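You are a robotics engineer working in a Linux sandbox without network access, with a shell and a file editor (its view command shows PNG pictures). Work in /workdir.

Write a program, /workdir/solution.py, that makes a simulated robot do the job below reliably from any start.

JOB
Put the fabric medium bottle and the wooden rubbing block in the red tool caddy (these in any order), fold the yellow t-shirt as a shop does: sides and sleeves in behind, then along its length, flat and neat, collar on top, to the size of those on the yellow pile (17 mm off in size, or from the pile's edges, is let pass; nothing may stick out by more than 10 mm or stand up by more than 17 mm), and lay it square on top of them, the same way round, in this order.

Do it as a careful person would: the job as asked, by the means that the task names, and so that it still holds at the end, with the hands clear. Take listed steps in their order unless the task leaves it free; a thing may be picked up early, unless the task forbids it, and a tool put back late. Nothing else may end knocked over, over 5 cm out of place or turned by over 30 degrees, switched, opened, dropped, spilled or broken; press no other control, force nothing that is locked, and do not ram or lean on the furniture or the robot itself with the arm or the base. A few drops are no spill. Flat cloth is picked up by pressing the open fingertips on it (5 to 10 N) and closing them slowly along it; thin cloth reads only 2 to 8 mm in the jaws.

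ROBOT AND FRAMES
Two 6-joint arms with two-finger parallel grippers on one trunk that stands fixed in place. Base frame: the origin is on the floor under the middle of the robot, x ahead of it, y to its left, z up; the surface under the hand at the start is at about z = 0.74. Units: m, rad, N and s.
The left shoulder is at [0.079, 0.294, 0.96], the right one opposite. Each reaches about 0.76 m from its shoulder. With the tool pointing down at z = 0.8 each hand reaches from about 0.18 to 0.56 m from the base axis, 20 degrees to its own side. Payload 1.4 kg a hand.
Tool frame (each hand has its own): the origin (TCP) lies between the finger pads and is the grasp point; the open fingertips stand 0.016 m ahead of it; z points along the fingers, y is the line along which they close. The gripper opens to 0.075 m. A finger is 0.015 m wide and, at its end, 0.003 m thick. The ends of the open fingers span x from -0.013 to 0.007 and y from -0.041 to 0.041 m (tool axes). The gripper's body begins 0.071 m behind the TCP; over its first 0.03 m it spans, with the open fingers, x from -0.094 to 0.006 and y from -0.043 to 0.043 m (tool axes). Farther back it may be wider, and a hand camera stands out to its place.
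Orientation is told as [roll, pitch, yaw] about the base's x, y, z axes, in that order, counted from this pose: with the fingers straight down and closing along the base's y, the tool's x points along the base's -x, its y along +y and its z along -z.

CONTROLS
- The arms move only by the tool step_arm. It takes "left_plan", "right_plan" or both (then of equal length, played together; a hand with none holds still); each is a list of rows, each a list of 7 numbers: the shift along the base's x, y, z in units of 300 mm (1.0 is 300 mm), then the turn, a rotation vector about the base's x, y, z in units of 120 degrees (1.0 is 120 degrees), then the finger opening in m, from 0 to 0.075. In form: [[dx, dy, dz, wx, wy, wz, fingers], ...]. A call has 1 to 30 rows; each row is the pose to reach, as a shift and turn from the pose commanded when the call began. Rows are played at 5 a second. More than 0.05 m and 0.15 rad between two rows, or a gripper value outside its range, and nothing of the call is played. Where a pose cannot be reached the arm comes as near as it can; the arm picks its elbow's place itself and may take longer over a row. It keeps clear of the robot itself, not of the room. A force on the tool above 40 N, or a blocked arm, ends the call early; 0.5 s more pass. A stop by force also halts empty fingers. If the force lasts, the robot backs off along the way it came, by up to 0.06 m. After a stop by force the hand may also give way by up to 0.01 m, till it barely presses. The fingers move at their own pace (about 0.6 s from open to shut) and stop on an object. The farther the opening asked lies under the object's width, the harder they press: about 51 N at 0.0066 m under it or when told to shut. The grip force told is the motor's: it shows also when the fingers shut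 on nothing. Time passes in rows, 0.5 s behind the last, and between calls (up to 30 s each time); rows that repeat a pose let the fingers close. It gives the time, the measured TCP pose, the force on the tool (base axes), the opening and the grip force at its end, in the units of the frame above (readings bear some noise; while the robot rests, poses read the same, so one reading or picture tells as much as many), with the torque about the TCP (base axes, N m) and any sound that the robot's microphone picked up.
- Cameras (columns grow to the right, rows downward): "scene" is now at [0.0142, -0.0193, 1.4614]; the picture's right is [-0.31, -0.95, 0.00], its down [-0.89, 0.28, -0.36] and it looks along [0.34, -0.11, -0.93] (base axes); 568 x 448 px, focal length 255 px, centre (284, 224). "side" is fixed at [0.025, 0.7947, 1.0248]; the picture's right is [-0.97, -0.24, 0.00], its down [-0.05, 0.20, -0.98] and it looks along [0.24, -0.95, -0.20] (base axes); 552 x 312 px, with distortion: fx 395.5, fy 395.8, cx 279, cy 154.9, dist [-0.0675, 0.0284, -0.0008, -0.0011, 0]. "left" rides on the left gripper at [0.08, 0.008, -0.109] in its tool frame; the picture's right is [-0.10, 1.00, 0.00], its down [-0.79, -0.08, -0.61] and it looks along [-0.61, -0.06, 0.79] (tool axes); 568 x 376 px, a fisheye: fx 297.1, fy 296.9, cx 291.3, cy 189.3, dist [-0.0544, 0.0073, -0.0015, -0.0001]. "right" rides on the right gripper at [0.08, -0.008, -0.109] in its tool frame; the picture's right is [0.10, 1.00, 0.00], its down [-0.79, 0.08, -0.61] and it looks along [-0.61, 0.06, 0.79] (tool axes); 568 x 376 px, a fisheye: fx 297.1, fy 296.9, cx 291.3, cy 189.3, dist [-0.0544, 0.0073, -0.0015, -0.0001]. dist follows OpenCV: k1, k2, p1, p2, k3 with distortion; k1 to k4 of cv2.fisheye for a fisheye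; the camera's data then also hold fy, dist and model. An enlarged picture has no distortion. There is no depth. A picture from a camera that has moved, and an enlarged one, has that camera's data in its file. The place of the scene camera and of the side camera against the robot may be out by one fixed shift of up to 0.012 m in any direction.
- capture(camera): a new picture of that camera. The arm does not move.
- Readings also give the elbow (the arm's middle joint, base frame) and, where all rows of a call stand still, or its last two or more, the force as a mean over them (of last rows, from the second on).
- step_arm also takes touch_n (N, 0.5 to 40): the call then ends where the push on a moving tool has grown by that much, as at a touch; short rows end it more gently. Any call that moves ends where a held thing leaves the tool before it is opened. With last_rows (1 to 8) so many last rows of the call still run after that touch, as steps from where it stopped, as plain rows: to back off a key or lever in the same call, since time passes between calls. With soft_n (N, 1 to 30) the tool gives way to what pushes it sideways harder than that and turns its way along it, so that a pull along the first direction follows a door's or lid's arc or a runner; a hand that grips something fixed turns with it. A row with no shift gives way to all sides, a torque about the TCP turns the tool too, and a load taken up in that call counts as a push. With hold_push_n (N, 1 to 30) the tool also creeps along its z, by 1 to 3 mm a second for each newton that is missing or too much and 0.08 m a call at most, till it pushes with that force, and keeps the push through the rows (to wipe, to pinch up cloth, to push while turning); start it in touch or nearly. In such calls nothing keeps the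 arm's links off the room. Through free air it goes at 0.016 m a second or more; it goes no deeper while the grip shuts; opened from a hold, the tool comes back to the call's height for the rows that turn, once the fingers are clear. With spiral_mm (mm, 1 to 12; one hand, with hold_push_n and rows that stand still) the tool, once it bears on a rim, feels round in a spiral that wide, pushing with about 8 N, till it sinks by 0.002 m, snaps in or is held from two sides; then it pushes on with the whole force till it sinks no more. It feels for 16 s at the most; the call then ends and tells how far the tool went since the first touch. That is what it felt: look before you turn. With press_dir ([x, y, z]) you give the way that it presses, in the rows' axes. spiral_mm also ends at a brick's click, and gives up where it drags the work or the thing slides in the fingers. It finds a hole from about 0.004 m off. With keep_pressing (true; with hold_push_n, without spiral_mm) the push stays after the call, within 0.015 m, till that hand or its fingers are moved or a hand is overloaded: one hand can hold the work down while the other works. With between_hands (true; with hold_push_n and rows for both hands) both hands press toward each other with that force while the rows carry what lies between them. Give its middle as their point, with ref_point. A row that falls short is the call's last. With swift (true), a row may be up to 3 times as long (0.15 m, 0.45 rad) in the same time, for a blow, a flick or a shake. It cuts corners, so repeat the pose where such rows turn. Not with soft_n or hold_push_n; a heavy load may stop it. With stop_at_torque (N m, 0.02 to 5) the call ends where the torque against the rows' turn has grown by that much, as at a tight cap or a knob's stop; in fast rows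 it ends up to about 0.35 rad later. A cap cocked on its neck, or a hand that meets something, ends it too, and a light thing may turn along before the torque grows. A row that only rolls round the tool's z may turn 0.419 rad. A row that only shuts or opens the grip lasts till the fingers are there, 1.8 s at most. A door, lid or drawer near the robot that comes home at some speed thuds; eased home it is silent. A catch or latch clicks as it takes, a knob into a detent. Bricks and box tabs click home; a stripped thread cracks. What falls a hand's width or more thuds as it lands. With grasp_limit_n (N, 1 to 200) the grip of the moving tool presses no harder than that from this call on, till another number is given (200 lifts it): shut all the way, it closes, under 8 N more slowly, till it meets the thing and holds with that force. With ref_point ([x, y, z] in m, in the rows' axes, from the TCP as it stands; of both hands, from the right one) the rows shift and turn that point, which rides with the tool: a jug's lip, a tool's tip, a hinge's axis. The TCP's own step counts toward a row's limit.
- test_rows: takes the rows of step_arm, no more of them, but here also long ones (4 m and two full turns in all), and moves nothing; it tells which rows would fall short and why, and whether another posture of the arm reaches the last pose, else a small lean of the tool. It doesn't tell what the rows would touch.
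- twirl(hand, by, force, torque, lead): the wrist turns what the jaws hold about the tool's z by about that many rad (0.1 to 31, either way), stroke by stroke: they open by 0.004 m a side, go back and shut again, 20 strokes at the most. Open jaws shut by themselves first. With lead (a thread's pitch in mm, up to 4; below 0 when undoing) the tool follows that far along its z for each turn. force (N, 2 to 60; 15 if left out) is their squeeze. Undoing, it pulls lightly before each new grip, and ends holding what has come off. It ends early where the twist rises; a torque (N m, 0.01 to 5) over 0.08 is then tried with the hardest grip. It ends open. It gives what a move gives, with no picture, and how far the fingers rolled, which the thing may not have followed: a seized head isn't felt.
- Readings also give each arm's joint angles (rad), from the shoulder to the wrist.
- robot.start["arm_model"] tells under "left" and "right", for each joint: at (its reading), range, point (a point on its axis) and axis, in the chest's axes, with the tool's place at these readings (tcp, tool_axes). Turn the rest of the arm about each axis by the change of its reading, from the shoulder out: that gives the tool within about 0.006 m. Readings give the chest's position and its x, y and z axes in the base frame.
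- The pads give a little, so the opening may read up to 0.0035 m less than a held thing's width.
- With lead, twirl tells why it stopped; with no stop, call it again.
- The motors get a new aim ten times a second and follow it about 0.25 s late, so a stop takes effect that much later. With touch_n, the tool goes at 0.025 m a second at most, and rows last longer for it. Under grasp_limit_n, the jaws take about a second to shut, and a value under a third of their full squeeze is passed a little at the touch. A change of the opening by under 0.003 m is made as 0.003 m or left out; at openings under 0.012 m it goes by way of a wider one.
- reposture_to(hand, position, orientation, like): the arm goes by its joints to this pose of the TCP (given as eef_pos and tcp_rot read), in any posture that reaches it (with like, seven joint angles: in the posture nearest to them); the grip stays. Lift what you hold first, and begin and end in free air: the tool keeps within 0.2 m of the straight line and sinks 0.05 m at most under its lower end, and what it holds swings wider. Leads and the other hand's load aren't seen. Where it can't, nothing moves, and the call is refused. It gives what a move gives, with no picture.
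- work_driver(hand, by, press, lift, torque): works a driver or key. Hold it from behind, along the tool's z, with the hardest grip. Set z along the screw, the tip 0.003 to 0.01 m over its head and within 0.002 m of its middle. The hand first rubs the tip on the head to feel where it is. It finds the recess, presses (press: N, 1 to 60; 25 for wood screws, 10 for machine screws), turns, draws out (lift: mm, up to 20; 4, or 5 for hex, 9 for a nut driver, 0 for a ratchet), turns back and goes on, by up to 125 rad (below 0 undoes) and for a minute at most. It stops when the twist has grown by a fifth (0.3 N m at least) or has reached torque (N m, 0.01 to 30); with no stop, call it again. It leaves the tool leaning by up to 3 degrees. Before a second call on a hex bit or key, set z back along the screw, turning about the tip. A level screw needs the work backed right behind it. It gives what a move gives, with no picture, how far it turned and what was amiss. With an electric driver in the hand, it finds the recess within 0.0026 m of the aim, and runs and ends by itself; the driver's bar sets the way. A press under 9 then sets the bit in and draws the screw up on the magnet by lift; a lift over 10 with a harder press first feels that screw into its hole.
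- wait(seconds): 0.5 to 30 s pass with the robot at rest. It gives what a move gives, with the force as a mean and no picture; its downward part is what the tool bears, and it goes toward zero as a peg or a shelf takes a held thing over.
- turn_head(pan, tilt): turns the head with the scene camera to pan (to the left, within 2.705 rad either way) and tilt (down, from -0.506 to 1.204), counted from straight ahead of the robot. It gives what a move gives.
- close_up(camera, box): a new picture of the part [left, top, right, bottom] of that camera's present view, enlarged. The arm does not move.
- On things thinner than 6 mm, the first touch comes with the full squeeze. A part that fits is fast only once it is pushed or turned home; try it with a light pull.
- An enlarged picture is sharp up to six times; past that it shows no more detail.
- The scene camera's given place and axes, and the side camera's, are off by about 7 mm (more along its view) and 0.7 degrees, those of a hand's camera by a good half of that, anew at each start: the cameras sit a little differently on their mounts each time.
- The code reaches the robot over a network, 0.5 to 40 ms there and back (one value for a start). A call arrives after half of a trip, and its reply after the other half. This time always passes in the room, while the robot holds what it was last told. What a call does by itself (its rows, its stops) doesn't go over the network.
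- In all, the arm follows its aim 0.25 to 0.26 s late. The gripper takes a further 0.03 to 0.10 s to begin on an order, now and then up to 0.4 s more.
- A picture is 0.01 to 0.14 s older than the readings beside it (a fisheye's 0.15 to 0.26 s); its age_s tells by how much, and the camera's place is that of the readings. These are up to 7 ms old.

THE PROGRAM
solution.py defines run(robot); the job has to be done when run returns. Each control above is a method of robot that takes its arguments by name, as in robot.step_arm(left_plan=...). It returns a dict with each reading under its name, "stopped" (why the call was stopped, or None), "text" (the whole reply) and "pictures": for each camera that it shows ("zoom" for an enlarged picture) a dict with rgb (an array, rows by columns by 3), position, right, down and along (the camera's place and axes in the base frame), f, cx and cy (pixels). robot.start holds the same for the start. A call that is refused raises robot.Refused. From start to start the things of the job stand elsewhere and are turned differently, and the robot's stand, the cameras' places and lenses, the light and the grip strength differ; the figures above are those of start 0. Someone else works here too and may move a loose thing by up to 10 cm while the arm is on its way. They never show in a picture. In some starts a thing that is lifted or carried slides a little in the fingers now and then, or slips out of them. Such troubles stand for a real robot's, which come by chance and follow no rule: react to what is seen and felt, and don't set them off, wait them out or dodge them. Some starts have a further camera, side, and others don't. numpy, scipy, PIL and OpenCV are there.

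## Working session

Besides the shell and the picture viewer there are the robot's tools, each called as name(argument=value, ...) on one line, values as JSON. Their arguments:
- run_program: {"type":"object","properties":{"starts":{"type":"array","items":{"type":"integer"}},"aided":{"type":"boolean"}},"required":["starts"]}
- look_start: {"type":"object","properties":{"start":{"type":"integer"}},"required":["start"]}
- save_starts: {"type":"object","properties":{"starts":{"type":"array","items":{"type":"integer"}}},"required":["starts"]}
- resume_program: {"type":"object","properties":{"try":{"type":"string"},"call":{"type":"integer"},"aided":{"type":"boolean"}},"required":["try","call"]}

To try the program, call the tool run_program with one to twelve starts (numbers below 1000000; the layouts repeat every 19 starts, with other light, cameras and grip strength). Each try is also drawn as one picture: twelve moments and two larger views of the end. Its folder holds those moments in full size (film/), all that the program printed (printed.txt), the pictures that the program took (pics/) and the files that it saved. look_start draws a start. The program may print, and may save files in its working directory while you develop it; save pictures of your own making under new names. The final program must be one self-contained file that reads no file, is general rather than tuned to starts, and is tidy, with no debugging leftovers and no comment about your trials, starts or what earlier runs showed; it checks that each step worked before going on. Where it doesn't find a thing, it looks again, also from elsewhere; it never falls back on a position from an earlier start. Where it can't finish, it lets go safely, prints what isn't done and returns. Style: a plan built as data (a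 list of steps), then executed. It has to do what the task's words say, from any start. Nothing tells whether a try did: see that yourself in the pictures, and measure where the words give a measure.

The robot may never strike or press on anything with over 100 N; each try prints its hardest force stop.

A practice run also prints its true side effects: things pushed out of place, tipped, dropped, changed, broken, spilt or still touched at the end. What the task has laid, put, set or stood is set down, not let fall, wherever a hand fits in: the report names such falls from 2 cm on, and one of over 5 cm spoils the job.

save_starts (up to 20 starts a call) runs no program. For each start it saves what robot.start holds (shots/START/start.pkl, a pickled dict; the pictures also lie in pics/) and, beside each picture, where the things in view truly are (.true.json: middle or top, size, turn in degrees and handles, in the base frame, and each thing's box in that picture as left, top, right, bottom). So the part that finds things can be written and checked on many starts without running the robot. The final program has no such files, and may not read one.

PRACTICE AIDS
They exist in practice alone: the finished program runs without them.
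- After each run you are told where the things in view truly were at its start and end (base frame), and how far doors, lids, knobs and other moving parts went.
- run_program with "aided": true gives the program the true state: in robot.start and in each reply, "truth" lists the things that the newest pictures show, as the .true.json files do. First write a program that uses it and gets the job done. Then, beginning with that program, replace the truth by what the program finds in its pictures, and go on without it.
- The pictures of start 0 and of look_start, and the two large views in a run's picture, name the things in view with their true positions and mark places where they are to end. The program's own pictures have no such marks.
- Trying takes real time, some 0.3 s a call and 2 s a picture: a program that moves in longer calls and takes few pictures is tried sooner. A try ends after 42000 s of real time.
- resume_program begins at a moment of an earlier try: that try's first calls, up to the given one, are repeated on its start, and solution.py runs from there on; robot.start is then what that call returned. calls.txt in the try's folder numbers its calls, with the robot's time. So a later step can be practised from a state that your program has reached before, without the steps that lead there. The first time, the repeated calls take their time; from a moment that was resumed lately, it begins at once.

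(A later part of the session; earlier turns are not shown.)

```bash
cd /workdir && cat src/d_arms.py
```

```text
# ---------------------------------------------------------------- arms

SHOULDERS = {"left": np.array([0.06, 0.3, 0.96]), "right": np.array([0.06, -0.3, 0.96])}
OTHER = {"left": "right", "right": "left"}
UPPER_ARM, FOREARM, CRANK = 0.264, np.hypot(0.245, 0.06), np.arctan2(0.06, 0.245)
JOINT_LOWS = np.array([-1.536, 0.035, -1.536, 0.035, -2.059]) + 0.05
JOINT_HIGHS = np.array([2.059, 3.054, 1.536, 3.107, 2.059]) - 0.05
LEAST_SLACK = 0.022
FINGERS_DOWN = np.diag([-1.0, 1.0, -1.0])
TCP_TO_TIP = np.array([-0.003, 0.0, 0.016])
# What sticks out of a hand, in tool axes from the fingertips: the wrist, the camera, the racks and
# the heels of the fingers; and the room that each, and last the wrist's motor, needs from things.
HAND_PARTS = np.array([(-0.041, 0, -0.1823), (0.083, 0, -0.125), (-0.04, 0.08, -0.10), (-0.04, -0.08, -0.10),
                       (-0.091, 0.043, -0.087), (-0.091, -0.043, -0.087)])
PART_ROOM = np.array([0.05, 0.028, 0.02, 0.02, 0.008, 0.008, 0.046])
WRIST_MOTOR = 0.06
# The room that the upper arm, the forearm and the hand's parts need from the other arm.
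ARM_ROOM = np.array([0.085] * 4 + [0.065] + [0.075] * 5 + [0.05] + [0.075, 0.025, 0.02, 0.02, 0.012, 0.012, 0.02])
ARM_MARGINS = (0.024, 0.034, 0.045, 0.008)
# Boxes as (least corner, greatest corner).
TABLE = (-1, -2, 0), (2, 2, TABLE_Z + 0.008)
PLATFORM = (-1, -0.46, 0), (0.178, 0.46, 0.842)
ROW_SHIFT, ROW_TURN = 0.043, 0.14
# How far an arm may lie from its readings, as a shift and an angle for each joint, and how much of that is play.
ARM_ERRORS = np.array([0.012, 0.01, 0.008, *np.radians([0.7, 0.4, 0.9, 3.0, 2.0, 1.5])])
ARM_PLAY = np.array([0.0015, 0.0015, 0.001, *np.radians([0.1, 0.1, 0.1, 0.5, 0.45, 0.4])])
DOWNWARD = {"press_dir": [0, 0, -1]}


def lean_changes(most_yaw, most_roll):
    """Changes of (yaw, pitch, roll), the least disturbing first."""
    changes = np.stack(np.meshgrid(np.arange(-most_yaw, most_yaw + 1, 6), np.arange(-60, 61, 2),
                                   np.arange(-most_roll, most_roll + 1, 3)), -1).reshape(-1, 3)
    return changes[np.argsort(np.square(changes * [1.5, 1, 1]).sum(1), kind="stable")]


ANY_CHANGES, PINCH_CHANGES = lean_changes(12, 63), lean_changes(48, 0)


def attitude(lean):
    """Tool axes for (yaw, pitch, roll). Pitch swings the fingertips ahead, roll swings them to the left."""
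    yaw, pitch, roll = np.moveaxis(np.asarray(lean, float), -1, 0)
    return Rotation.from_euler("ZXY", np.stack([yaw, roll, -pitch], -1), degrees=True).as_matrix() @ FINGERS_DOWN


@dataclass(frozen=True)
class Pose:
    """Where the fingertips are, how the hand leans and how far it is open."""
    tip: np.ndarray
    lean: np.ndarray
    opening: float

    @property
    def tcp(self):
        return self.tip - attitude(self.lean) @ TCP_TO_TIP

    def shifted(self, shift):
        return replace(self, tip=self.tip + shift)

    def opened(self, opening):
        return replace(self, opening=opening)

    def towards(self, other, part):
        return Pose(self.tip + part * (other.tip - self.tip),
                    np.add(self.lean, part * np.subtract(other.lean, self.lean)), other.opening)

    def row_to(self, other):
        turn = Rotation.from_matrix(attitude(other.lean) @ attitude(self.lean).T).as_rotvec()
        return [*(other.tcp - self.tcp) / 0.3, *turn / np.radians(120), other.opening]


PARKED = {"left": Pose(np.array([0.38, 0.42, 1.12]), (15, 60, 0), 0.045),
          "right": Pose(np.array([0.42, -0.42, 1.28]), (-15, 80, 0), 0.045)}


def arm_shape(hand, tip, axes):
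    """For each set of tool axes: points along the arm, and how much more it could stretch (0 past a joint's end)."""
    parts = tip + HAND_PARTS @ axes.transpose(0, 2, 1)
    wrist = parts[:, 0] - SHOULDERS[hand]
    azimuth = np.arctan2(wrist[:, 1], wrist[:, 0])
    turned = Rotation.from_euler("z", -azimuth[:, None]).as_matrix() @ axes @ FINGERS_DOWN
    pitch = np.arctan2(turned[:, 0, 2], turned[:, 2, 2])
    # Places in the arm's plane are complex numbers: up + outward * 1j.
    far = wrist[:, 2] + 1j * (np.hypot(wrist[:, 0], wrist[:, 1]) - 0.02) + 0.074 * np.exp(1j * pitch)
    bend = np.arccos(np.clip((abs(far) ** 2 - UPPER_ARM ** 2 - FOREARM ** 2) / (2 * UPPER_ARM * FOREARM), -1, 1))
    shoulder = np.angle(far) - np.angle(UPPER_ARM + FOREARM * np.exp(1j * bend))
    joints = np.stack([shoulder, bend + CRANK, pitch + np.pi - shoulder - bend - CRANK,
                       np.arccos(np.clip(turned[:, 1, 2], -1, 1)), np.arctan2(turned[:, 1, 0], turned[:, 1, 1])], 1)
    chain = np.hstack([np.outer(np.exp(1j * shoulder), np.linspace(0.05, UPPER_ARM, 5)),
                       far[:, None] - np.outer(np.exp(1j * (shoulder + bend + CRANK)), np.linspace(0.245, 0, 6)),
                       (far - (0.074 - 1j * WRIST_MOTOR) * np.exp(1j * pitch))[:, None]])
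    outward, azimuth = chain.imag + 0.02, azimuth[:, None]
    links = SHOULDERS[hand] + np.stack([outward * np.cos(azimuth), outward * np.sin(azimuth), chain.real], -1)
    within = ((joints > JOINT_LOWS) & (joints < JOINT_HIGHS)).all(1)
    return np.concatenate([links[:, :-1], parts, links[:, -1:]], 1), (UPPER_ARM + FOREARM - abs(far)) * within


def leverage(hand, pose):
    """How the fingertips shift and turn with a shift of the whole arm and with an error in each of its six joints."""
    axes, shoulder = attitude([pose.lean]), SHOULDERS[hand]
    elbow, forearm, wrist = arm_shape(hand, pose.tip, axes)[0][0, [4, 10, 11]]
    across = normed(np.cross(UP, wrist - shoulder))
    joints = np.array([UP, across, across, across, normed(np.cross(across, wrist - forearm)), axes[0, :, 2]])
    levers = pose.tip - np.array([shoulder, shoulder, elbow, forearm, wrist, wrist])
    return np.hstack([np.eye(6, 3), np.hstack([np.cross(joints, levers), joints]).T])


def spaced(at, ends, pace):
    """Evenly spaced rows ({hand: pose}) from one row to another."""
    need = 0.0
    for hand, end in ends.items():
        yaw, pitch, roll = np.radians(np.abs(np.subtract(end.lean, at[hand].lean)))
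        need = max(need, np.linalg.norm(end.tip - at[hand].tip) / pace, np.hypot(yaw + pitch, roll) / ROW_TURN)
    count = max(1, int(np.ceil(need - 1e-6)))
    return [{hand: at[hand].towards(end, k / count) for hand, end in ends.items()} for k in range(1, count + 1)]


def filled(start, rows, pace):
    """Some rows with as many more between them as a pace needs."""
    return [row for at, ends in zip([start] + rows, rows) for row in spaced(at, ends, pace)]


class Arms:
    """Moves the hands. Places are as the scene camera sees them; `errors` are what the arms' readings miss of that."""

    def __init__(self, robot):
        self.robot = robot
        self.reading = robot.start
        self.obstacles = {"table": TABLE, "platform": PLATFORM}
        self.errors = {hand: np.zeros(9) for hand in HANDS}
        self.doubts = {hand: np.diag(ARM_ERRORS) ** 2 for hand in HANDS}
        self.aim = {hand: self.measured(hand) for hand in HANDS}

    def width(self, hand):
        return self.reading[hand + "_width"]

    def offset(self, hand, pose):
        """How far the fingertips truly lie from where they are read, in some pose."""
        return leverage(hand, pose)[:3] @ self.errors[hand]

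    def as_read(self, hand, pose):
        return pose.shifted(-self.offset(hand, pose))

    def read(self, hand):
        turn = Rotation.from_euler("xyz", self.reading[hand + "_tcp_rot"])
        yaw, roll, pitch = turn.as_euler("ZXY", degrees=True)
        tip = self.reading[hand + "_eef_pos"] + turn.apply(FINGERS_DOWN @ TCP_TO_TIP)
        return Pose(tip, np.array([yaw, -pitch, roll]), min(self.width(hand), 0.075))

    def measured(self, hand):
        pose = self.read(hand)
        return pose.shifted(self.offset(hand, pose))

    def levelled(self, hand, pose):
        """The pose, rolled against the hand's present error, so that both fingertips are truly as high."""
        twist = np.degrees(leverage(hand, pose)[3:5] @ self.errors[hand])
        error = self.measured(hand).lean[2] - self.aim[hand].lean[2] + twist @ unit(pose.lean[0])
        pose = replace(pose, lean=pose.lean - np.clip([0, 0, error], -7, 7))
        return self.posture(hand, pose, PINCH_CHANGES[:100], slack=0.004) or pose

    def set_errors(self, hand, errors):
        self.aim[hand] = self.aim[hand].shifted(leverage(hand, self.aim[hand])[:3] @ (errors - self.errors[hand]))
        self.errors[hand] = errors

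    def correct(self, hand, shift):
        """Notes that the whole arm lies so much farther on than was thought."""
        self.set_errors(hand, self.errors[hand] + np.pad(shift, (0, 6)))

    def calibrate(self, hand, view, outline):
        """Weighs what a hand's camera shows of an outline against what is known of the arm (a Kalman step).

        Returns the view from where the camera truly is, or None if the outline is not seen.
        """
        pose = self.read(hand)
        levers, doubt = leverage(hand, pose), self.doubts[hand] + np.diag(ARM_PLAY) ** 2
        expected, spread = levers @ self.errors[hand], levers @ doubt @ levers.T
        view, tip = view.moved(expected, pose.tip), pose.tip + expected[:3]
        fit = register(view, outline, tip, spread, noise=5.0)
        if fit.matched < 160 or np.linalg.norm(fit.motion[:3]) > 0.04:
            return None
        gain = doubt @ levers.T
        self.set_errors(hand, self.errors[hand] + gain @ np.linalg.solve(spread, fit.motion))
        self.doubts[hand] = doubt - gain @ np.linalg.solve(np.eye(6) + fit.knowledge @ spread, fit.knowledge) @ gain.T
        return view.moved(fit.motion, tip)

    def allows(self, hand, tip, leans, other=None, margin=0.005, slack=LEAST_SLACK):
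        """For each lean, whether the hand can be at tip with it, clear of things and of the other hand's pose."""
        leans = np.atleast_2d(leans)
        offset = self.offset(hand, Pose(tip, leans[0], 0.0))
        points, spare = arm_shape(hand, tip - offset, attitude(leans))
        free = spare > slack
        parts = points[:, -len(PART_ROOM):]
        for low, high in [PLATFORM, *(np.subtract(box, offset) for box in self.obstacles.values())]:
            free &= (np.linalg.norm(parts - np.clip(parts, low, high), axis=2) > PART_ROOM).all(1)
        if other is not None:
            others = arm_shape(OTHER[hand], self.as_read(OTHER[hand], other).tip, attitude([other.lean]))[0][0]
            gaps = np.linalg.norm(points[free][:, :, None] - others, axis=3) - ARM_ROOM - ARM_ROOM[:, None]
            free[free] = (gaps > margin).all((1, 2))
        return free

    def posture(self, hand, pose, changes=ANY_CHANGES, rolls=(0,), **limits):
        """The pose, leaning as little otherwise as the arm needs to take it with any of some rolls; None if no lean will do."""
        for some in np.split(changes, [1, 100, 500, 1500, 3000, 6000]):
            if len(some):
                free = np.all([self.allows(hand, pose.tip, pose.lean + some + (0, 0, roll), **limits) for roll in rolls], 0)
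                if free.any():
                    return replace(pose, lean=pose.lean + some[free.argmax()])
        return None

    def move(self, ways, pace=ROW_SHIFT):
        """Takes each hand through its list of poses, leaning as it has to. Returns False if they are stopped."""
        wanted = filled(self.aim, [dict(zip(ways, leg)) for leg in zip(*ways.values())], pace)
        for margin in ARM_MARGINS:
            rows = [self.leaning(row, margin) for row in wanted]
            samples = [rows[k] for k in np.linspace(0, len(rows) - 1, min(len(rows), 30)).round().astype(int)]
            if "fall short" in self.robot.test_rows(**self._plans(samples))["text"]:
                continue
            if self.play(rows) or self.reading["stopped"]:
                return self.reading["stopped"] is None
            gaps = [sum(np.linalg.norm(row[hand].tip - self.aim[hand].tip) for hand in row) for row in wanted]
            wanted = wanted[np.argmin(gaps):]
        raise Trouble("an arm finds no clear way")

    def leaning(self, row, margin=ARM_MARGINS[0]):
        """The row, with leans that the arms can take. Where both hands move, the left one makes room for the right one."""
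        row = dict(row)
        for hand in sorted(row, reverse=True):
            other = None if hand == "right" and "left" in row else {**self.aim, **row}[OTHER[hand]]
            for room, slack in ((margin, LEAST_SLACK), (margin / 2, LEAST_SLACK), (0.0, 0.015), (-0.01, 0.008)):
                pose = self.posture(hand, row[hand], other=other, margin=room, slack=slack)
                if pose:
                    row[hand] = pose
                    break
        return row

    def _plans(self, rows):
        starts = {hand: self.as_read(hand, self.aim[hand]) for hand in rows[0]}
        return {hand + "_plan": [start.row_to(self.as_read(hand, row[hand])) for row in rows] for hand, start in starts.items()}

    def play(self, rows, pace=ROW_SHIFT, **options):
        """Plays rows ({hand: pose}) as they are. Returns whether they ran to their end."""
        rows = filled(self.aim, rows, pace)
        for part in np.array_split(np.array(rows), -(-len(rows) // 30)):
            self.reading = self.robot.step_arm(**self._plans(part), **options)
            ended = self.reading["stopped"] is None and "out of reach" not in self.reading["text"]
            for hand, pose in part[-1].items():
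                self.aim[hand] = pose if ended else self.measured(hand).opened(pose.opening)
                if "hold_push_n" in options:
                    sink = self.measured(hand).tip[2] - 0.006 - self.aim[hand].tip[2]
                    self.aim[hand] = self.aim[hand].shifted(sink * UP)
            if not ended:
                return False
        return True

    def settle(self, goals, keep=np.eye(3)):
        """Takes up most of the lag of the soft joints. `keep` projects out directions that must not be forced."""
        misses = {hand: keep @ (goal.tip - self.measured(hand).tip) for hand, goal in goals.items()}
        row = {hand: self.aim[hand].shifted(np.clip(0.7 * miss, -0.012, 0.012))
               for hand, miss in misses.items() if np.linalg.norm(miss) > 0.0035}
        if row:
            self.play([row])

    def grip(self, hands, opening, **options):
        return self.play([{hand: self.aim[hand].opened(opening) for hand in hands}], **options)

    def lower(self, hands, z, force, near=0.018):
        """Lowers the hands toward a height until they are borne.

        The joints' friction reads as force too, so a stop counts only near that height or once they get no farther.
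        """
        for _ in range(6):
            before = np.array([self.measured(hand).tip[2] for hand in hands])
            ended = self.play([{hand: replace(self.aim[hand], tip=raised(self.aim[hand].tip, z)) for hand in hands}],
                              pace=0.008, touch_n=force)
            heights = np.array([self.measured(hand).tip[2] for hand in hands])
            if ended or heights.min() < z + near or (before - heights).min() < 0.003:
                return

    def touch_down(self, hands, force):
        """Lets the hands creep down until they press with the force. Returns whether all of them do."""
        for _ in range(9):
            heights = {hand: self.measured(hand).tip[2] for hand in hands}
            self.play([{hand: self.aim[hand] for hand in hands}] * 3, hold_push_n=force, **DOWNWARD)
            hands = [hand for hand, z in heights.items()
                     if self.reading[hand + "_wrist_force"][2] < force + 8 * (z - self.measured(hand).tip[2] > 0.0015)]
            if not hands:
                break
        return not hands

    def park(self, hands=HANDS, rise=0.05):
        """Takes the hands out of the scene camera's way, where the commanded poses are set anew."""
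        self.move({hand: [self.aim[hand].shifted(rise * UP), PARKED[hand]] for hand in hands})
        for hand in hands:
            turn = Rotation.from_matrix(attitude(self.aim[hand].lean) @ FINGERS_DOWN)
            self.reading = self.robot.reposture_to(
                hand=hand, position=self.as_read(hand, self.aim[hand]).tcp.tolist(),
                orientation=turn.as_euler("xyz").tolist(), like=list(self.reading[hand + "_joint angles"]))
```

```bash
cd /workdir && cat src/e_job.py
```

```text
# ---------------------------------------------------------------- the job

class Job:
    """The robot, and what is known of the table."""

    def __init__(self, robot):
        self.robot = robot
        self.arms = Arms(robot)
        self.overview = None
        self.scene_error = np.zeros(6)
        self.camera_shifts = {hand: [] for hand in HANDS}
        self.table_edge = None
        self.shirt = None
        self.marks = None
        self.packet_length = None
        self.packet_edges = None
        self.pile = None
        self.pile_top = None
        self.pile_home = None
        self.caddy = None
        self.things = {}

    def scene_view(self, picture):
        view = View(picture)
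        return view.moved(self.scene_error, view.position)

    def look_round(self):
        self.overview = self.scene_view(self.robot.capture(camera="scene")["pictures"]["scene"])
        return self.overview

    def look(self, box):
        """An enlarged scene picture of a box on the table."""
        corners = [(x, y, z) for x in box[:2] for y in box[2:] for z in (TABLE_Z, TABLE_Z + 0.1)]
        pixels = np.clip(self.overview.project(corners), 0, self.overview.light.shape[::-1]).astype(int)
        reply = self.robot.close_up(camera="scene", box=[*pixels.min(0).tolist(), *pixels.max(0).tolist()])
        return self.scene_view(reply["pictures"]["zoom"])

    def sight(self, hand, outline):
        """Learns where a hand truly is from how its camera sees a known outline. Returns its view if it does."""
        view, pose = View(self.robot.capture(camera=hand)["pictures"][hand]), self.arms.read(hand)
        axes, shifts = attitude(pose.lean), self.camera_shifts[hand]
        if pose.opening > 0.04 and self.arms.aim[hand].opening > 0.04 and pose.tip[2] > CLOTH_Z + 0.04:
            fingertips = pose.tip + [(0.01, side * (pose.opening / 2 + 0.0015), 0) for side in (1, -1)] @ axes.T
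            shift = camera_shift(view, fingertips)
            shifts += [] if shift is None else [shift @ axes]
        view.position = view.position + axes @ np.median(shifts or [np.zeros(3)], 0)
        return self.arms.calibrate(hand, view, outline)

    def approach(self, goals):
        """Brings the hands in from above and from the left, which takes up the play in the joints alike each time."""
        self.arms.move({hand: [goal.shifted(raised(0.028 * unit(heading(goal.tip - SHOULDERS[hand]) + 90), 0.02)), goal]
                        for hand, goal in goals.items()})

    def home_in(self, goals, outline):
        """Brings the hands to their goals, looks, and returns how far each trails its command."""
        self.approach(goals)
        for hand in goals:
            self.sight(hand, outline)
        return {hand: self.arms.measured(hand).tip - self.arms.aim[hand].tip for hand in goals}

    def avoid(self, name, points, top):
        box = box_round(points, 0.0)
        self.arms.obstacles[name] = ((box[0], box[2], 0.0), (box[1], box[3], top))

    def set_pile(self, frame, top):
        self.pile, self.pile_top = frame, top
        self.avoid("pile", frame.at(CORNERS * [FOLDED_LENGTH, FOLDED_WIDTH]), top)


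def shirt_box(frame):
    return box_round(frame.place(SHIRT_OUTLINE), 0.03)


def see_print(job, near, z):
    """Looks for the print on top of the pile, first near a point, then all over the table. Also returns the view."""
    for _ in range(3):
        box = box_round(near, 0.19)
        view = job.look(box)
        for oval in find_prints(view, box, z):
            if not is_shirts_print(job, oval) and np.linalg.norm(oval.origin - near) < 0.12:
                return oval, view
        ovals = find_prints(job.look(TABLE_AREA), TABLE_AREA, z)
        near = next((oval.at(-PRINT_ON_PILE) for oval in ovals if not is_shirts_print(job, oval)), near)
    raise Trouble("the pile is not in view")


def is_shirts_print(job, oval):
    return job.shirt and np.linalg.norm(job.shirt.local(oval.origin) - [PRINT_ON_SHIRT, PRINT_FROM_COLLAR], axis=1).min() < 0.08


def see_pile(job, near):
    """The frame of the top shirt of the pile: the origin in its middle, u toward the collar."""
    oval, view = see_print(job, near, PILE_Z)
    guess = oval.shifted(-PRINT_ON_PILE)
    return (fit_outline(view, guess, PILE_OUTLINE) or [guess])[0]


def survey(job):
    """Finds the shirt, the pile and the table's edge, and brings the cameras and the hands to agree."""
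    arms = job.arms
    arms.park(rise=0.0)
    for pan, tilt in ((-0.15, 1.0), (-0.3, 1.1), (0.0, 0.9)):
        job.robot.turn_head(pan=pan, tilt=tilt)
        guess = guess_shirt(job.look_round())
        view = guess and job.look(shirt_box(guess))
        fit = guess and fit_outline(view, guess, SHIRT_OUTLINE, tilt=0.02)
        if fit:
            break
    else:
        raise Trouble("no flat t-shirt in view")
    shirt, job.scene_error = fit
    outline = chart(view.moved(job.scene_error, view.position), shirt_box(shirt), CLOTH_Z)
    arms.move({"left": [Pose(raised(shirt.at((0.1, 0.15)), 0.88), (-30, 0, 0), 0.045)],
               "right": [Pose(raised(shirt.at((0.28, -0.13)), 0.88), (0, 20, 0), 0.045)]})
    for hand in HANDS:
        job.sight(hand, outline)
    common = np.mean([arms.offset(hand, arms.aim[hand]) for hand in HANDS], 0) @ LEVEL
    job.scene_error[:3] -= common
    job.shirt = Frame(shirt.origin - common[:2], shirt.angle)
    for hand in HANDS:
        arms.correct(hand, -common)
    arms.park(rise=0.0)

    view = job.look_round()
    green = view.patches(view.colour("table"), TABLE_AREA, [TABLE_Z], 0.01, cell=0.002)[0]
    job.table_edge = np.percentile(green[:, 0], 0.2)
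    arms.obstacles["wall"] = ((-1, -2, 0), (2, green[:, 1].min() + 0.008, 2))
    others = [patch.mean(0) for patch in cloth_patches(view, TABLE_AREA, [PILE_Z], 0.02, cell=0.003)
              if np.linalg.norm(patch.mean(0) - job.shirt.at(SHIRT_MIDDLE)) > 0.2]
    job.pile_home = see_pile(job, (others or [job.shirt.origin])[0])
    job.set_pile(job.pile_home, PILE_Z)


# ---------------------------------------------------------------- the caddy

@dataclass(frozen=True)
class Thing:
    """Something to be put away. `place` and `set_yaws` are in the caddy's frame."""
    name: str
    find: object
    size: tuple
    height: float
    grip_height: float
    opening: float
    place: tuple
    set_yaws: tuple


BOTTLE = Thing("bottle", find_bottle, (0.04, 0.04), 0.1, 0.046, 0.075, (-0.05, 0.008), (-10, -30, 10))
BLOCK = Thing("block", find_block, (0.07, 0.042), 0.034, 0.026, 0.064, (0.032, -0.003), (12, 24, 36))
CARRY_HEIGHT = 0.08
CADDY_VIEWPOINT = (-0.05, -0.15)


def in_caddy(job, frame):
    return (abs(job.caddy.local(frame.origin)) < CADDY_SIZE / 2 - 0.015).all()


def look_for(job, thing):
    """Looks for a thing and the caddy, first where they are kept, then all over the table."""
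    middle = job.shirt.at(SHIRT_MIDDLE)
    for box in ((job.table_edge - 0.01, middle[0] + 0.17, middle[1] + 0.08, middle[1] + 0.52),
                (job.table_edge - 0.01, middle[0] + 0.35, middle[1] - 0.3, middle[1] + 0.6)):
        view = job.look(box)
        job.caddy = find_caddy(view, box) or job.caddy
        job.things = {other: other.find(view, box) for other in (BOTTLE, BLOCK)}
        if job.things[thing] and job.caddy:
            job.avoid("caddy", job.caddy.at(CORNERS * CADDY_SIZE), TABLE_Z + CADDY_HEIGHT)
            return job.things[thing]
    return None


def finger_room(job, thing, grip):
    """The least gap between the open fingers, set round `grip`, and whatever stands beside a thing."""
    fingers = grip.at([(0, side * (thing.opening / 2 + 0.003)) for side in (1, -1)])
    others = [(frame, other.size) for other, frame in job.things.items() if frame and other is not thing]
    return min(np.linalg.norm(np.maximum(abs(frame.local(fingers)) - np.divide(size, 2), 0), axis=1).min()
               for frame, size in others + [(job.caddy, CADDY_SIZE)])


def roomiest(job, thing, grip):
    """The grip, shifted sideways so that a finger beside a neighbour goes down the middle of the gap."""
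    play = (thing.opening - thing.size[1]) / 2
    return grip.shifted((0, max(np.linspace(-0.005, 0.005, 11), key=lambda aside: min(
        finger_room(job, thing, grip.shifted((0, aside))), play - abs(aside)))))


def hold_pose(thing, point, floor, lean):
    return Pose(raised(point, TABLE_Z + floor + thing.grip_height) + attitude(lean) @ TCP_TO_TIP, lean, thing.opening)


def grips(job, thing, frame):
    """The left hand's poses for taking a thing and for setting it in the caddy, with one pitch for both."""
    azimuth = heading(frame.origin - SHOULDERS["left"][:2])
    if thing is BOTTLE:
        yaws = sorted(0.7 * azimuth + np.array(sorted(range(-80, 81, 10), key=abs)),
                      key=lambda yaw: -min(finger_room(job, thing, Frame(frame.origin, yaw)), 0.025))
    else:
        yaws = [(frame.angle - azimuth + 70) % 180 + azimuth - 70]
    for roll, yaw, pitch, set_yaw in itertools.product((0, -10, 10, -20, 20), yaws, sorted(range(-36, 40, 2), key=abs), thing.set_yaws):
        poses = (hold_pose(thing, roomiest(job, thing, Frame(frame.origin, yaw)).origin, 0.0, (yaw, pitch, roll)),
                 hold_pose(thing, job.caddy.at(thing.place), 0.004, (job.caddy.angle + set_yaw, pitch, 0)))
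        if all(job.arms.allows("left", pose.tip, pose.lean)[0] for pose in poses):
            return poses
    raise Trouble(f"the {thing.name} is out of reach")


def left_hand_view(job):
    return job.sight("left", job.shirt.place(SHIRT_OUTLINE))


def hover_over(job, thing, frame):
    """Brings the left hand over a thing, following it if it has been moved. Returns where it is."""
    for _ in range(3):
        take, _ = grips(job, thing, frame)
        job.arms.move({"left": [replace(take, tip=raised(take.tip, max(TABLE_Z + thing.height + 0.03, 0.825)))]})
        view = left_hand_view(job)
        seen = thing.find(view, box_round(frame.origin, 0.15)) if view else frame
        if seen is None or np.linalg.norm(seen.origin - frame.origin) < 0.025:
            return seen
        frame = seen
    return None


def holds(job, thing):
    return abs(job.arms.width("left") - thing.size[1]) < 0.011


def pick_up(job, thing, take):
    """Lowers the open fingers round a thing, a little to one side if a finger lands on something, and lifts it."""
    arms = job.arms
    arms.move({"left": [replace(take, tip=raised(take.tip, arms.aim["left"].tip[2]))]}, 0.03)
    for aside in (0.0, -0.004, 0.004, -0.008):
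        above = take.shifted(raised(aside * unit(take.lean[0] + 90), thing.height - thing.grip_height + 0.034))
        arms.move({"left": [above]}, 0.03)
        for _ in range(2):
            arms.settle({"left": above}, keep=LEVEL)
        arms.lower(["left"], take.tip[2] + arms.aim["left"].tip[2] - arms.measured("left").tip[2], 12, near=0.006)
        if arms.measured("left").tip[2] < take.tip[2] + 0.009:
            arms.grip(["left"], 0.0, grasp_limit_n=35)
            return holds(job, thing) and arms.move({"left": [take.shifted(CARRY_HEIGHT * UP).opened(0.0)]}, 0.03)
        arms.play([{"left": arms.aim["left"].shifted(0.02 * UP)}])
    return False


def set_in_caddy(job, thing, put):
    """Looks at the caddy from beside it, then lowers what the left hand holds onto its floor."""
    arms = job.arms
    above = put.shifted(CARRY_HEIGHT * UP).opened(0.0)
    if not arms.move({"left": [replace(above, tip=raised(job.caddy.at(CADDY_VIEWPOINT), above.tip[2]))]}, 0.03):
        return
    view = left_hand_view(job)
    seen = view and find_caddy(view, box_round(job.caddy.origin, 0.25))
    caddy = seen if seen and np.linalg.norm(seen.origin - job.caddy.origin) > 0.04 else job.caddy
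    above = above.shifted(raised(caddy.at(thing.place) - job.caddy.at(thing.place), 0.0))
    if not arms.move({"left": [above.shifted(raised(-0.1 * caddy.axes[1], 0.0)), above]}, 0.03):
        return
    for _ in range(2):
        arms.settle({"left": above})
        arms.lower(["left"], arms.aim["left"].tip[2] - CARRY_HEIGHT - 0.012, 6)
        if arms.measured("left").tip[2] < put.tip[2] + 0.024 or not holds(job, thing):
            return
        inward = caddy.at(np.multiply(thing.place, (0.6, 0))) - caddy.at(thing.place)
        arms.play([{"left": above}, {"left": (above := above.shifted(raised(inward, 0.0)))}], pace=0.03)


def set_down_and_clear(job, hand, thing):
    """Lowers whatever the hand still holds until it is borne, opens the fingers and parks the hand."""
    arms = job.arms
    lowest = TABLE_Z + thing.grip_height - 0.024
    if holds(job, thing) and arms.measured(hand).tip[2] > lowest + 0.036:
        arms.lower([hand], lowest, 6, near=0.036)
    arms.grip([hand], max(0.056, arms.aim[hand].opening), grasp_limit_n=200)
    arms.park([hand], rise=max(0.88 - arms.aim[hand].tip[2], 0.0))


def put_in_caddy(job, thing):
    for _ in range(6):
        frame = look_for(job, thing)
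        if frame is None:
            continue
        if in_caddy(job, frame):
            job.avoid(thing.name, frame.at(CORNERS * 0.024), TABLE_Z + thing.height + 0.004)
            return
        frame = hover_over(job, thing, frame)
        if frame:
            take, put = grips(job, thing, frame)
            if pick_up(job, thing, take):
                set_in_caddy(job, thing, put)
        set_down_and_clear(job, "left", thing)
    raise Trouble(f"the {thing.name} is not in the caddy")
```

```bash
cd /workdir && sed -n 1,260p src/f_fold.py
```

```text
# ---------------------------------------------------------------- cloth

PINCH_OPENING, PINCH_PUSH = 0.045, 5
FOUR_PLIES, BOTH_PLIES, ONE_PLY = 0.003, 0.0023, 0.0013
RIDGE, HOVER = 0.018, 0.062
NEAREST_TIP = (0.218, -np.inf, -np.inf)
# The way of the opening fingers as (outward, up, opening).
RELEASE = [(0.008, 0.0, 0.024), (0.016, 0.03, 0.024)]


def touching_height(pose):
    """How high the fingertips' middle is when their lowest corner is on the cloth."""
    return CLOTH_Z + np.abs(np.sin(np.radians(pose.lean[1:]))) @ [0.01, pose.opening / 2]


def pinch_pose(job, hand, point, yaw, pitch, **limits):
    pose = Pose(raised(point, CLOTH_Z + 0.005), np.array([yaw, pitch, 0]), PINCH_OPENING)
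    return job.arms.posture(hand, pose, PINCH_CHANGES, **limits)


def press_on(job, poses, lags):
    """Sets the open fingertips on the cloth, level, and learns the arms' error in height from the touch."""
    arms = job.arms
    job.approach({hand: pose.shifted(0.04 * UP - lags[hand]) for hand, pose in poses.items()})
    arms.play([{hand: arms.levelled(hand, pose).shifted(0.01 * UP - lags[hand]) for hand, pose in poses.items()}], pace=0.02)
    if arms.touch_down(poses, PINCH_PUSH):
        for hand, pose in poses.items():
            arms.correct(hand, np.clip(touching_height(pose) - arms.measured(hand).tip[2], -0.02, 0.02) * UP)


def pinch(job, places, outline, least=BOTH_PLIES, along=np.zeros(3), skew=1.0):
    """Presses the open fingertips on the cloth and closes them along it.

    places gives each hand's (point, yaw, pitch); outline is cloth for the hands' cameras to go by.
    In the direction `along` both hands have to miss their points alike, to within `skew`.
    """
    arms, misses = job.arms, {}
    poses = {hand: pinch_pose(job, hand, *place) or pinch_pose(job, hand, *place, slack=0.012)
             for hand, place in places.items()}
    if None in poses.values():
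        raise Trouble("the shirt is out of reach")
    lags = job.home_in({hand: pose.shifted(HOVER * UP) for hand, pose in poses.items()}, outline)
    for attempt in range(4):
        for _ in range(4):
            press_on(job, poses, lags)
            for hand, pose in poses.items():
                if along.any():
                    job.sight(hand, outline)
                misses[hand] = LEVEL @ (arms.measured(hand).tip - pose.tip)
            print("misses", misses)  # DEV
            if all(np.linalg.norm(misses[hand]) < 0.007 for hand in poses) and np.ptp(np.dot(list(misses.values()), along)) < skew:
                break
            others = [misses[hand] @ along * along for hand in misses if hand not in poses]
            lags = {hand: lags[hand] + misses[hand] - sum(others) for hand in poses}
            arms.play([{hand: arms.aim[hand].shifted(0.03 * UP) for hand in poses}])
        else:
            press_on(job, poses, lags)
        arms.grip(poses, 0.0, hold_push_n=PINCH_PUSH, **DOWNWARD)
        poses = {hand: pose.opened(pose.opening + 0.005) for hand, pose in poses.items()
                 if not (least if attempt < 2 else ONE_PLY) <= arms.width(hand) < 0.016}
        if not poses:
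            return
        arms.play([{hand: arms.aim[hand].shifted(rise * UP).opened(pose.opening) for hand, pose in poses.items()}
                   for rise in (0.01, 0.04)])
    raise Trouble("the fingers get no hold on the shirt")


def carry_cloth(job, ways, pace):
    if not job.arms.move(ways, pace):
        raise Trouble("an arm was stopped while it carried the shirt")
    if min(map(job.arms.width, ways)) < 0.001:
        raise Trouble("the shirt slipped out of the fingers")


def let_go(job, hands, outward, way=RELEASE):
    """Opens the fingers so that they wipe the pinched ridge outward, and takes the hands away."""
    arms, outward = job.arms, raised(outward, 0.0)
    arms.move({hand: [Pose(np.maximum(arms.aim[hand].tip + out * outward + up * UP, NEAREST_TIP), arms.aim[hand].lean, opening)
                      for out, up, opening in way] for hand in hands}, pace=0.016)
    arms.park(hands, rise=0.06)


# ---------------------------------------------------------------- the sides

HEM_POINT, SHOULDER_POINT, SIDE_POINT = np.array([(0.028, 0.091), (0.392, 0.098), (0.13, 0.135)])
HEM_RANGE, STRIP_ANGLE, STRIP_Y = (0.26, 0.303), -5.0, -0.03
TAUT = 0.012
# Each hand's way as (distance to the right of where it ends, height): up till the shirt hangs free, down to
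# the right so that the right side lies face down, and back over it so that the left side goes under.
ZIGZAGS = {"left": [(-0.06, 0.355)] * 4 + [(0.025, 0.316), (0.158, 0.236), (0.243, 0.172),
                                           (0.204, 0.172), (0.1, 0.055), (0.06, 0.026), (RIDGE, 0.012)],
           "right": [(-0.044, 0.361)] * 4 + [(0.041, 0.322), (0.174, 0.242), (0.267, 0.178),
                                             (0.228, 0.178), (0.106, 0.058), (0.06, 0.026), (RIDGE, 0.012)]}
# How each hand is rolled on its way back.
TRAILING = {"left": -30, "right": 0}


def locate_shirt(job, guess, outline):
    for _ in range(2):
        view = job.look(shirt_box(guess))
        fit = fit_outline(view, guess, outline)
        if fit:
            return fit[0], chart(view, shirt_box(fit[0]), CLOTH_Z)
        guess = guess_shirt(job.look_round()) or guess
    raise Trouble("the shirt does not lie flat where it can be seen")


def hem_in_reach(job):
    """Whether the left hand can pinch the hem with its fingers square to the fold line, and with some reach to spare."""
    pose = pinch_pose(job, "left", job.shirt.at(HEM_POINT) + (0, -0.006), job.shirt.angle, 0)
    return pose is not None and abs(pose.lean[0] - job.shirt.angle) < 15


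def shoulder_in_reach(job):
    pose = pinch_pose(job, "right", job.shirt.at(SHOULDER_POINT), job.shirt.angle, 25, slack=0.035)
    return pose is not None and pose.lean[1] < 34


def pinch_and_draw(job, point, in_reach, beyond=0.0):
    """Pinches the flat shirt with the left hand and draws it, away from its middle, till it is in reach."""
    arms = job.arms
    shirt, outline = locate_shirt(job, job.shirt, SHIRT_OUTLINE)
    pinch(job, {"left": (shirt.at(point), shirt.angle, 0)}, outline)
    way = normed(point - SHIRT_MIDDLE)
    for pull in np.arange(0, 0.16, 0.005):
        job.shirt = shirt.shifted(pull * way)
        if job.shirt.origin[0] < 0.212 or in_reach(job):
            break
    job.shirt = job.shirt.shifted(beyond * way)
    left = Pose(arms.measured("left").tip + raised(job.shirt.origin - shirt.origin, 0.008),
                np.array([*arms.aim["left"].lean[:2], -10]), 0.0)
    right = pinch_pose(job, "right", job.shirt.at(SHOULDER_POINT), shirt.angle, 25)
    carry_cloth(job, {"left": [arms.posture("left", left, other=right, margin=0.025) or left]}, 0.02)


def take_hem(job):
    """Pinches the left fold line at the hem, anew if a ply slips out. A shirt far to the right is first drawn by its side."""
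    job.shirt, _ = locate_shirt(job, job.shirt, SHIRT_OUTLINE)
    if not hem_in_reach(job):
        pinch_and_draw(job, SIDE_POINT, hem_in_reach, beyond=0.015)
        let_go(job, ["left"], job.shirt.axes[1])
    pinch_and_draw(job, HEM_POINT, shoulder_in_reach)
    if job.arms.width("left") < BOTH_PLIES:
        let_go(job, ["left"], job.shirt.axes[1])
        pinch_and_draw(job, HEM_POINT, shoulder_in_reach)


def take_shoulder(job):
    job.shirt, outline = locate_shirt(job, job.shirt, SHIRT_OUTLINE[SHIRT_OUTLINE[:, 0] > 0.24])
    pinch(job, {"right": (job.shirt.at(SHOULDER_POINT), job.shirt.angle, 25)}, outline)


def fold_sides(job):
    """Lifts the shirt by the held line and lays it down in a zigzag, which puts both sides in behind."""
    arms = job.arms
    crease = Frame(np.array([np.clip(job.table_edge + 0.02, *HEM_RANGE), STRIP_Y]), STRIP_ANGLE)
    held = {hand: arms.measured(hand) for hand in HANDS}
    line = held["right"].tip - held["left"].tip
    ways = {}
    for hand, u in (("left", -TAUT / 2), ("right", np.linalg.norm(line) + TAUT / 2)):
        lean = np.array([arms.aim[hand].lean[0] + crease.angle - heading(line), arms.aim[hand].lean[1], 0])
        ways[hand] = [replace(arms.aim[hand], tip=held[hand].tip + 0.04 * UP)]
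        ways[hand] += [Pose(raised(crease.at((HEM_POINT[0] + u, -aside)), CLOTH_Z + height), lean, 0.0)
                       for aside, height in ZIGZAGS[hand]]
        ways[hand][-3:] = [replace(pose, lean=lean + (0, 0, TRAILING[hand])) for pose in ways[hand][-3:]]
    carry_cloth(job, {hand: way[:5] for hand, way in ways.items()}, pace=0.025)
    carry_cloth(job, {hand: way[5:8] for hand, way in ways.items()}, pace=0.025)
    carry_cloth(job, {hand: way[8:] for hand, way in ways.items()}, pace=0.025)
    across = raised(crease.axes[1], 0.0)
    arms.settle({hand: way[-1] for hand, way in ways.items()}, keep=np.outer(across, across))
    let_go(job, HANDS, crease.axes[1])
    job.shirt = crease.shifted((SHIRT_LENGTH, -FOLDED_WIDTH / 2))
    job.hook("strip")  # DEV


# ---------------------------------------------------------------- the partly folded shirt

# From here on the shirt's frame has its origin on the middle line, level with the collar's tips.
STRIP_THICKNESS, PACKET_THICKNESS = 0.011, 0.026


def see_folded(job, length, z):
    """A view of the partly folded shirt, and the points that it covers at height z."""
    middle = job.shirt.shifted((-length / 2, 0))
    for box in (box_round(middle.at(CORNERS * [length, FOLDED_WIDTH]), 0.06), TABLE_AREA):
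        view = job.look(box)
        patches = cloth_patches(view, box, [z], length / 10)
        if patches:
            return view, min(patches, key=lambda patch: np.linalg.norm(patch.mean(0) - middle.origin))
    raise Trouble("the shirt is not in view")


def folded_edges(view, points, thickness):
    """The edges in space of the partly folded shirt: its rim half way up, its print on top."""
    inside, outline = cKDTree(points[::7]), []
    for part, inner in ((0.4, False), (1.0, True)):
        edges = chart(view, box_round(points, 0.02), CLOTH_Z + part * thickness)
        cover = inside.query_ball_point(edges[:, :2], 0.01, return_length=True)
        outline.append(edges[(cover > 0) & ((cover > 36) == inner)])
    return np.vstack(outline)


def find_marks(job, view, points, floor, thickness):
    """The middles of the collar and of the print of the partly folded shirt."""
    oval = next(find_prints(view, box_round(points, 0.0), floor + thickness), None)
    if oval is None:
        raise Trouble("the shirt does not lie face up")
    neck = find_neck(view, Frame(oval.origin, job.shirt.angle).shifted(-PRINT_FROM_COLLAR), floor + 0.008)
    guess = oval.shifted(-PRINT_FROM_COLLAR) if neck is None else frame_through([np.zeros(2), PRINT_FROM_COLLAR], [neck, oval.origin])
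    return np.array([find_collar(view, guess, floor + 0.003), oval.origin])


def frame_through(marks, points):
    """The frame in which two points lie at two marks, the first of them exactly."""
    return Frame(points[0], heading(points[0] - points[1]) - heading(marks[0] - marks[1])).shifted(-marks[0])


def side_line(frame, points, side):
    """A frame along the left (1) or right (-1) edge of the shirt with its sides folded in."""
    u, v = frame.local(points).T
    stations = np.arange(0.05 - SHIRT_LENGTH, -0.055, 0.01)
    edge = [side * np.max(side * v[abs(u - station) < 0.002], initial=-1.0) for station in stations]
    slope, offset = np.polyfit(stations, edge, 1)
    return Frame(frame.at((0, offset)), frame.angle + np.degrees(np.arctan(slope)))


def measure_strip(job):
    """Sets the frame of the shirt with its sides folded in, and the places of its marks. Returns its width and edges."""
    view, points = see_folded(job, SHIRT_LENGTH, CLOTH_Z + 0.4 * STRIP_THICKNESS)
    marks = find_marks(job, view, points, CLOTH_Z, STRIP_THICKNESS)
    job.shirt = Frame(marks[0], job.shirt.angle)
    for _ in range(2):
        left, right = (side_line(job.shirt, points, side) for side in (1, -1))
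        job.shirt = Frame((left.origin + right.origin) / 2, (left.angle + right.angle) / 2)
    job.marks = job.shirt.local(marks)
    middle = (-SHIRT_LENGTH / 2, 0)
    return np.linalg.norm(left.at(middle) - right.at(middle)), folded_edges(view, points, STRIP_THICKNESS)


def measure_packet(job):
    """Sets the frame, the length and the edges of the folded shirt."""
    view, points = see_folded(job, FOLDED_LENGTH, CLOTH_Z + 0.4 * PACKET_THICKNESS)
    job.shirt = frame_through(job.marks, find_marks(job, view, points, CLOTH_Z, PACKET_THICKNESS))
    u, v = job.shirt.local(points).T
    job.packet_length = -np.mean([u[abs(v - side * PINCH_ASIDE) < 0.008].min(initial=0.0) for side in (1, -1)])
    job.packet_edges = folded_edges(view, points, PACKET_THICKNESS)


# ---------------------------------------------------------------- the length

# How far the last fold lies from the collar's tips, and each pinch from the middle line.
FOLD_FROM_COLLAR, PINCH_ASIDE = 0.225, 0.06
# How the hands are held across the shirt, as (yaw, pitch) at two distances from the robot: leaning apart, side by side.
CROSS_RANGE, CROSS_LEANS = (0.3, 0.5), {"left": [(-98, 38), (-88, 44)], "right": [(78, 36), (82, 36)]}
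# The way of the held fold as (distance from its farthest or nearest place, height): up and on, which draws the hem
# after it, then back over the hem half. It stays low, so that the sides and sleeves stay in.
RISING = [(-0.03, 0.07), (0.0, 0.11)]
TUCKING = [(0.085, 0.11), (0.042, 0.066), (0.014, 0.032), (0.0, 0.018)]
NEAREST_FOLD, FOLD_TRAVEL, FOLD_ADVANCE = 0.262, 0.275, (0.03, 0.08)
```

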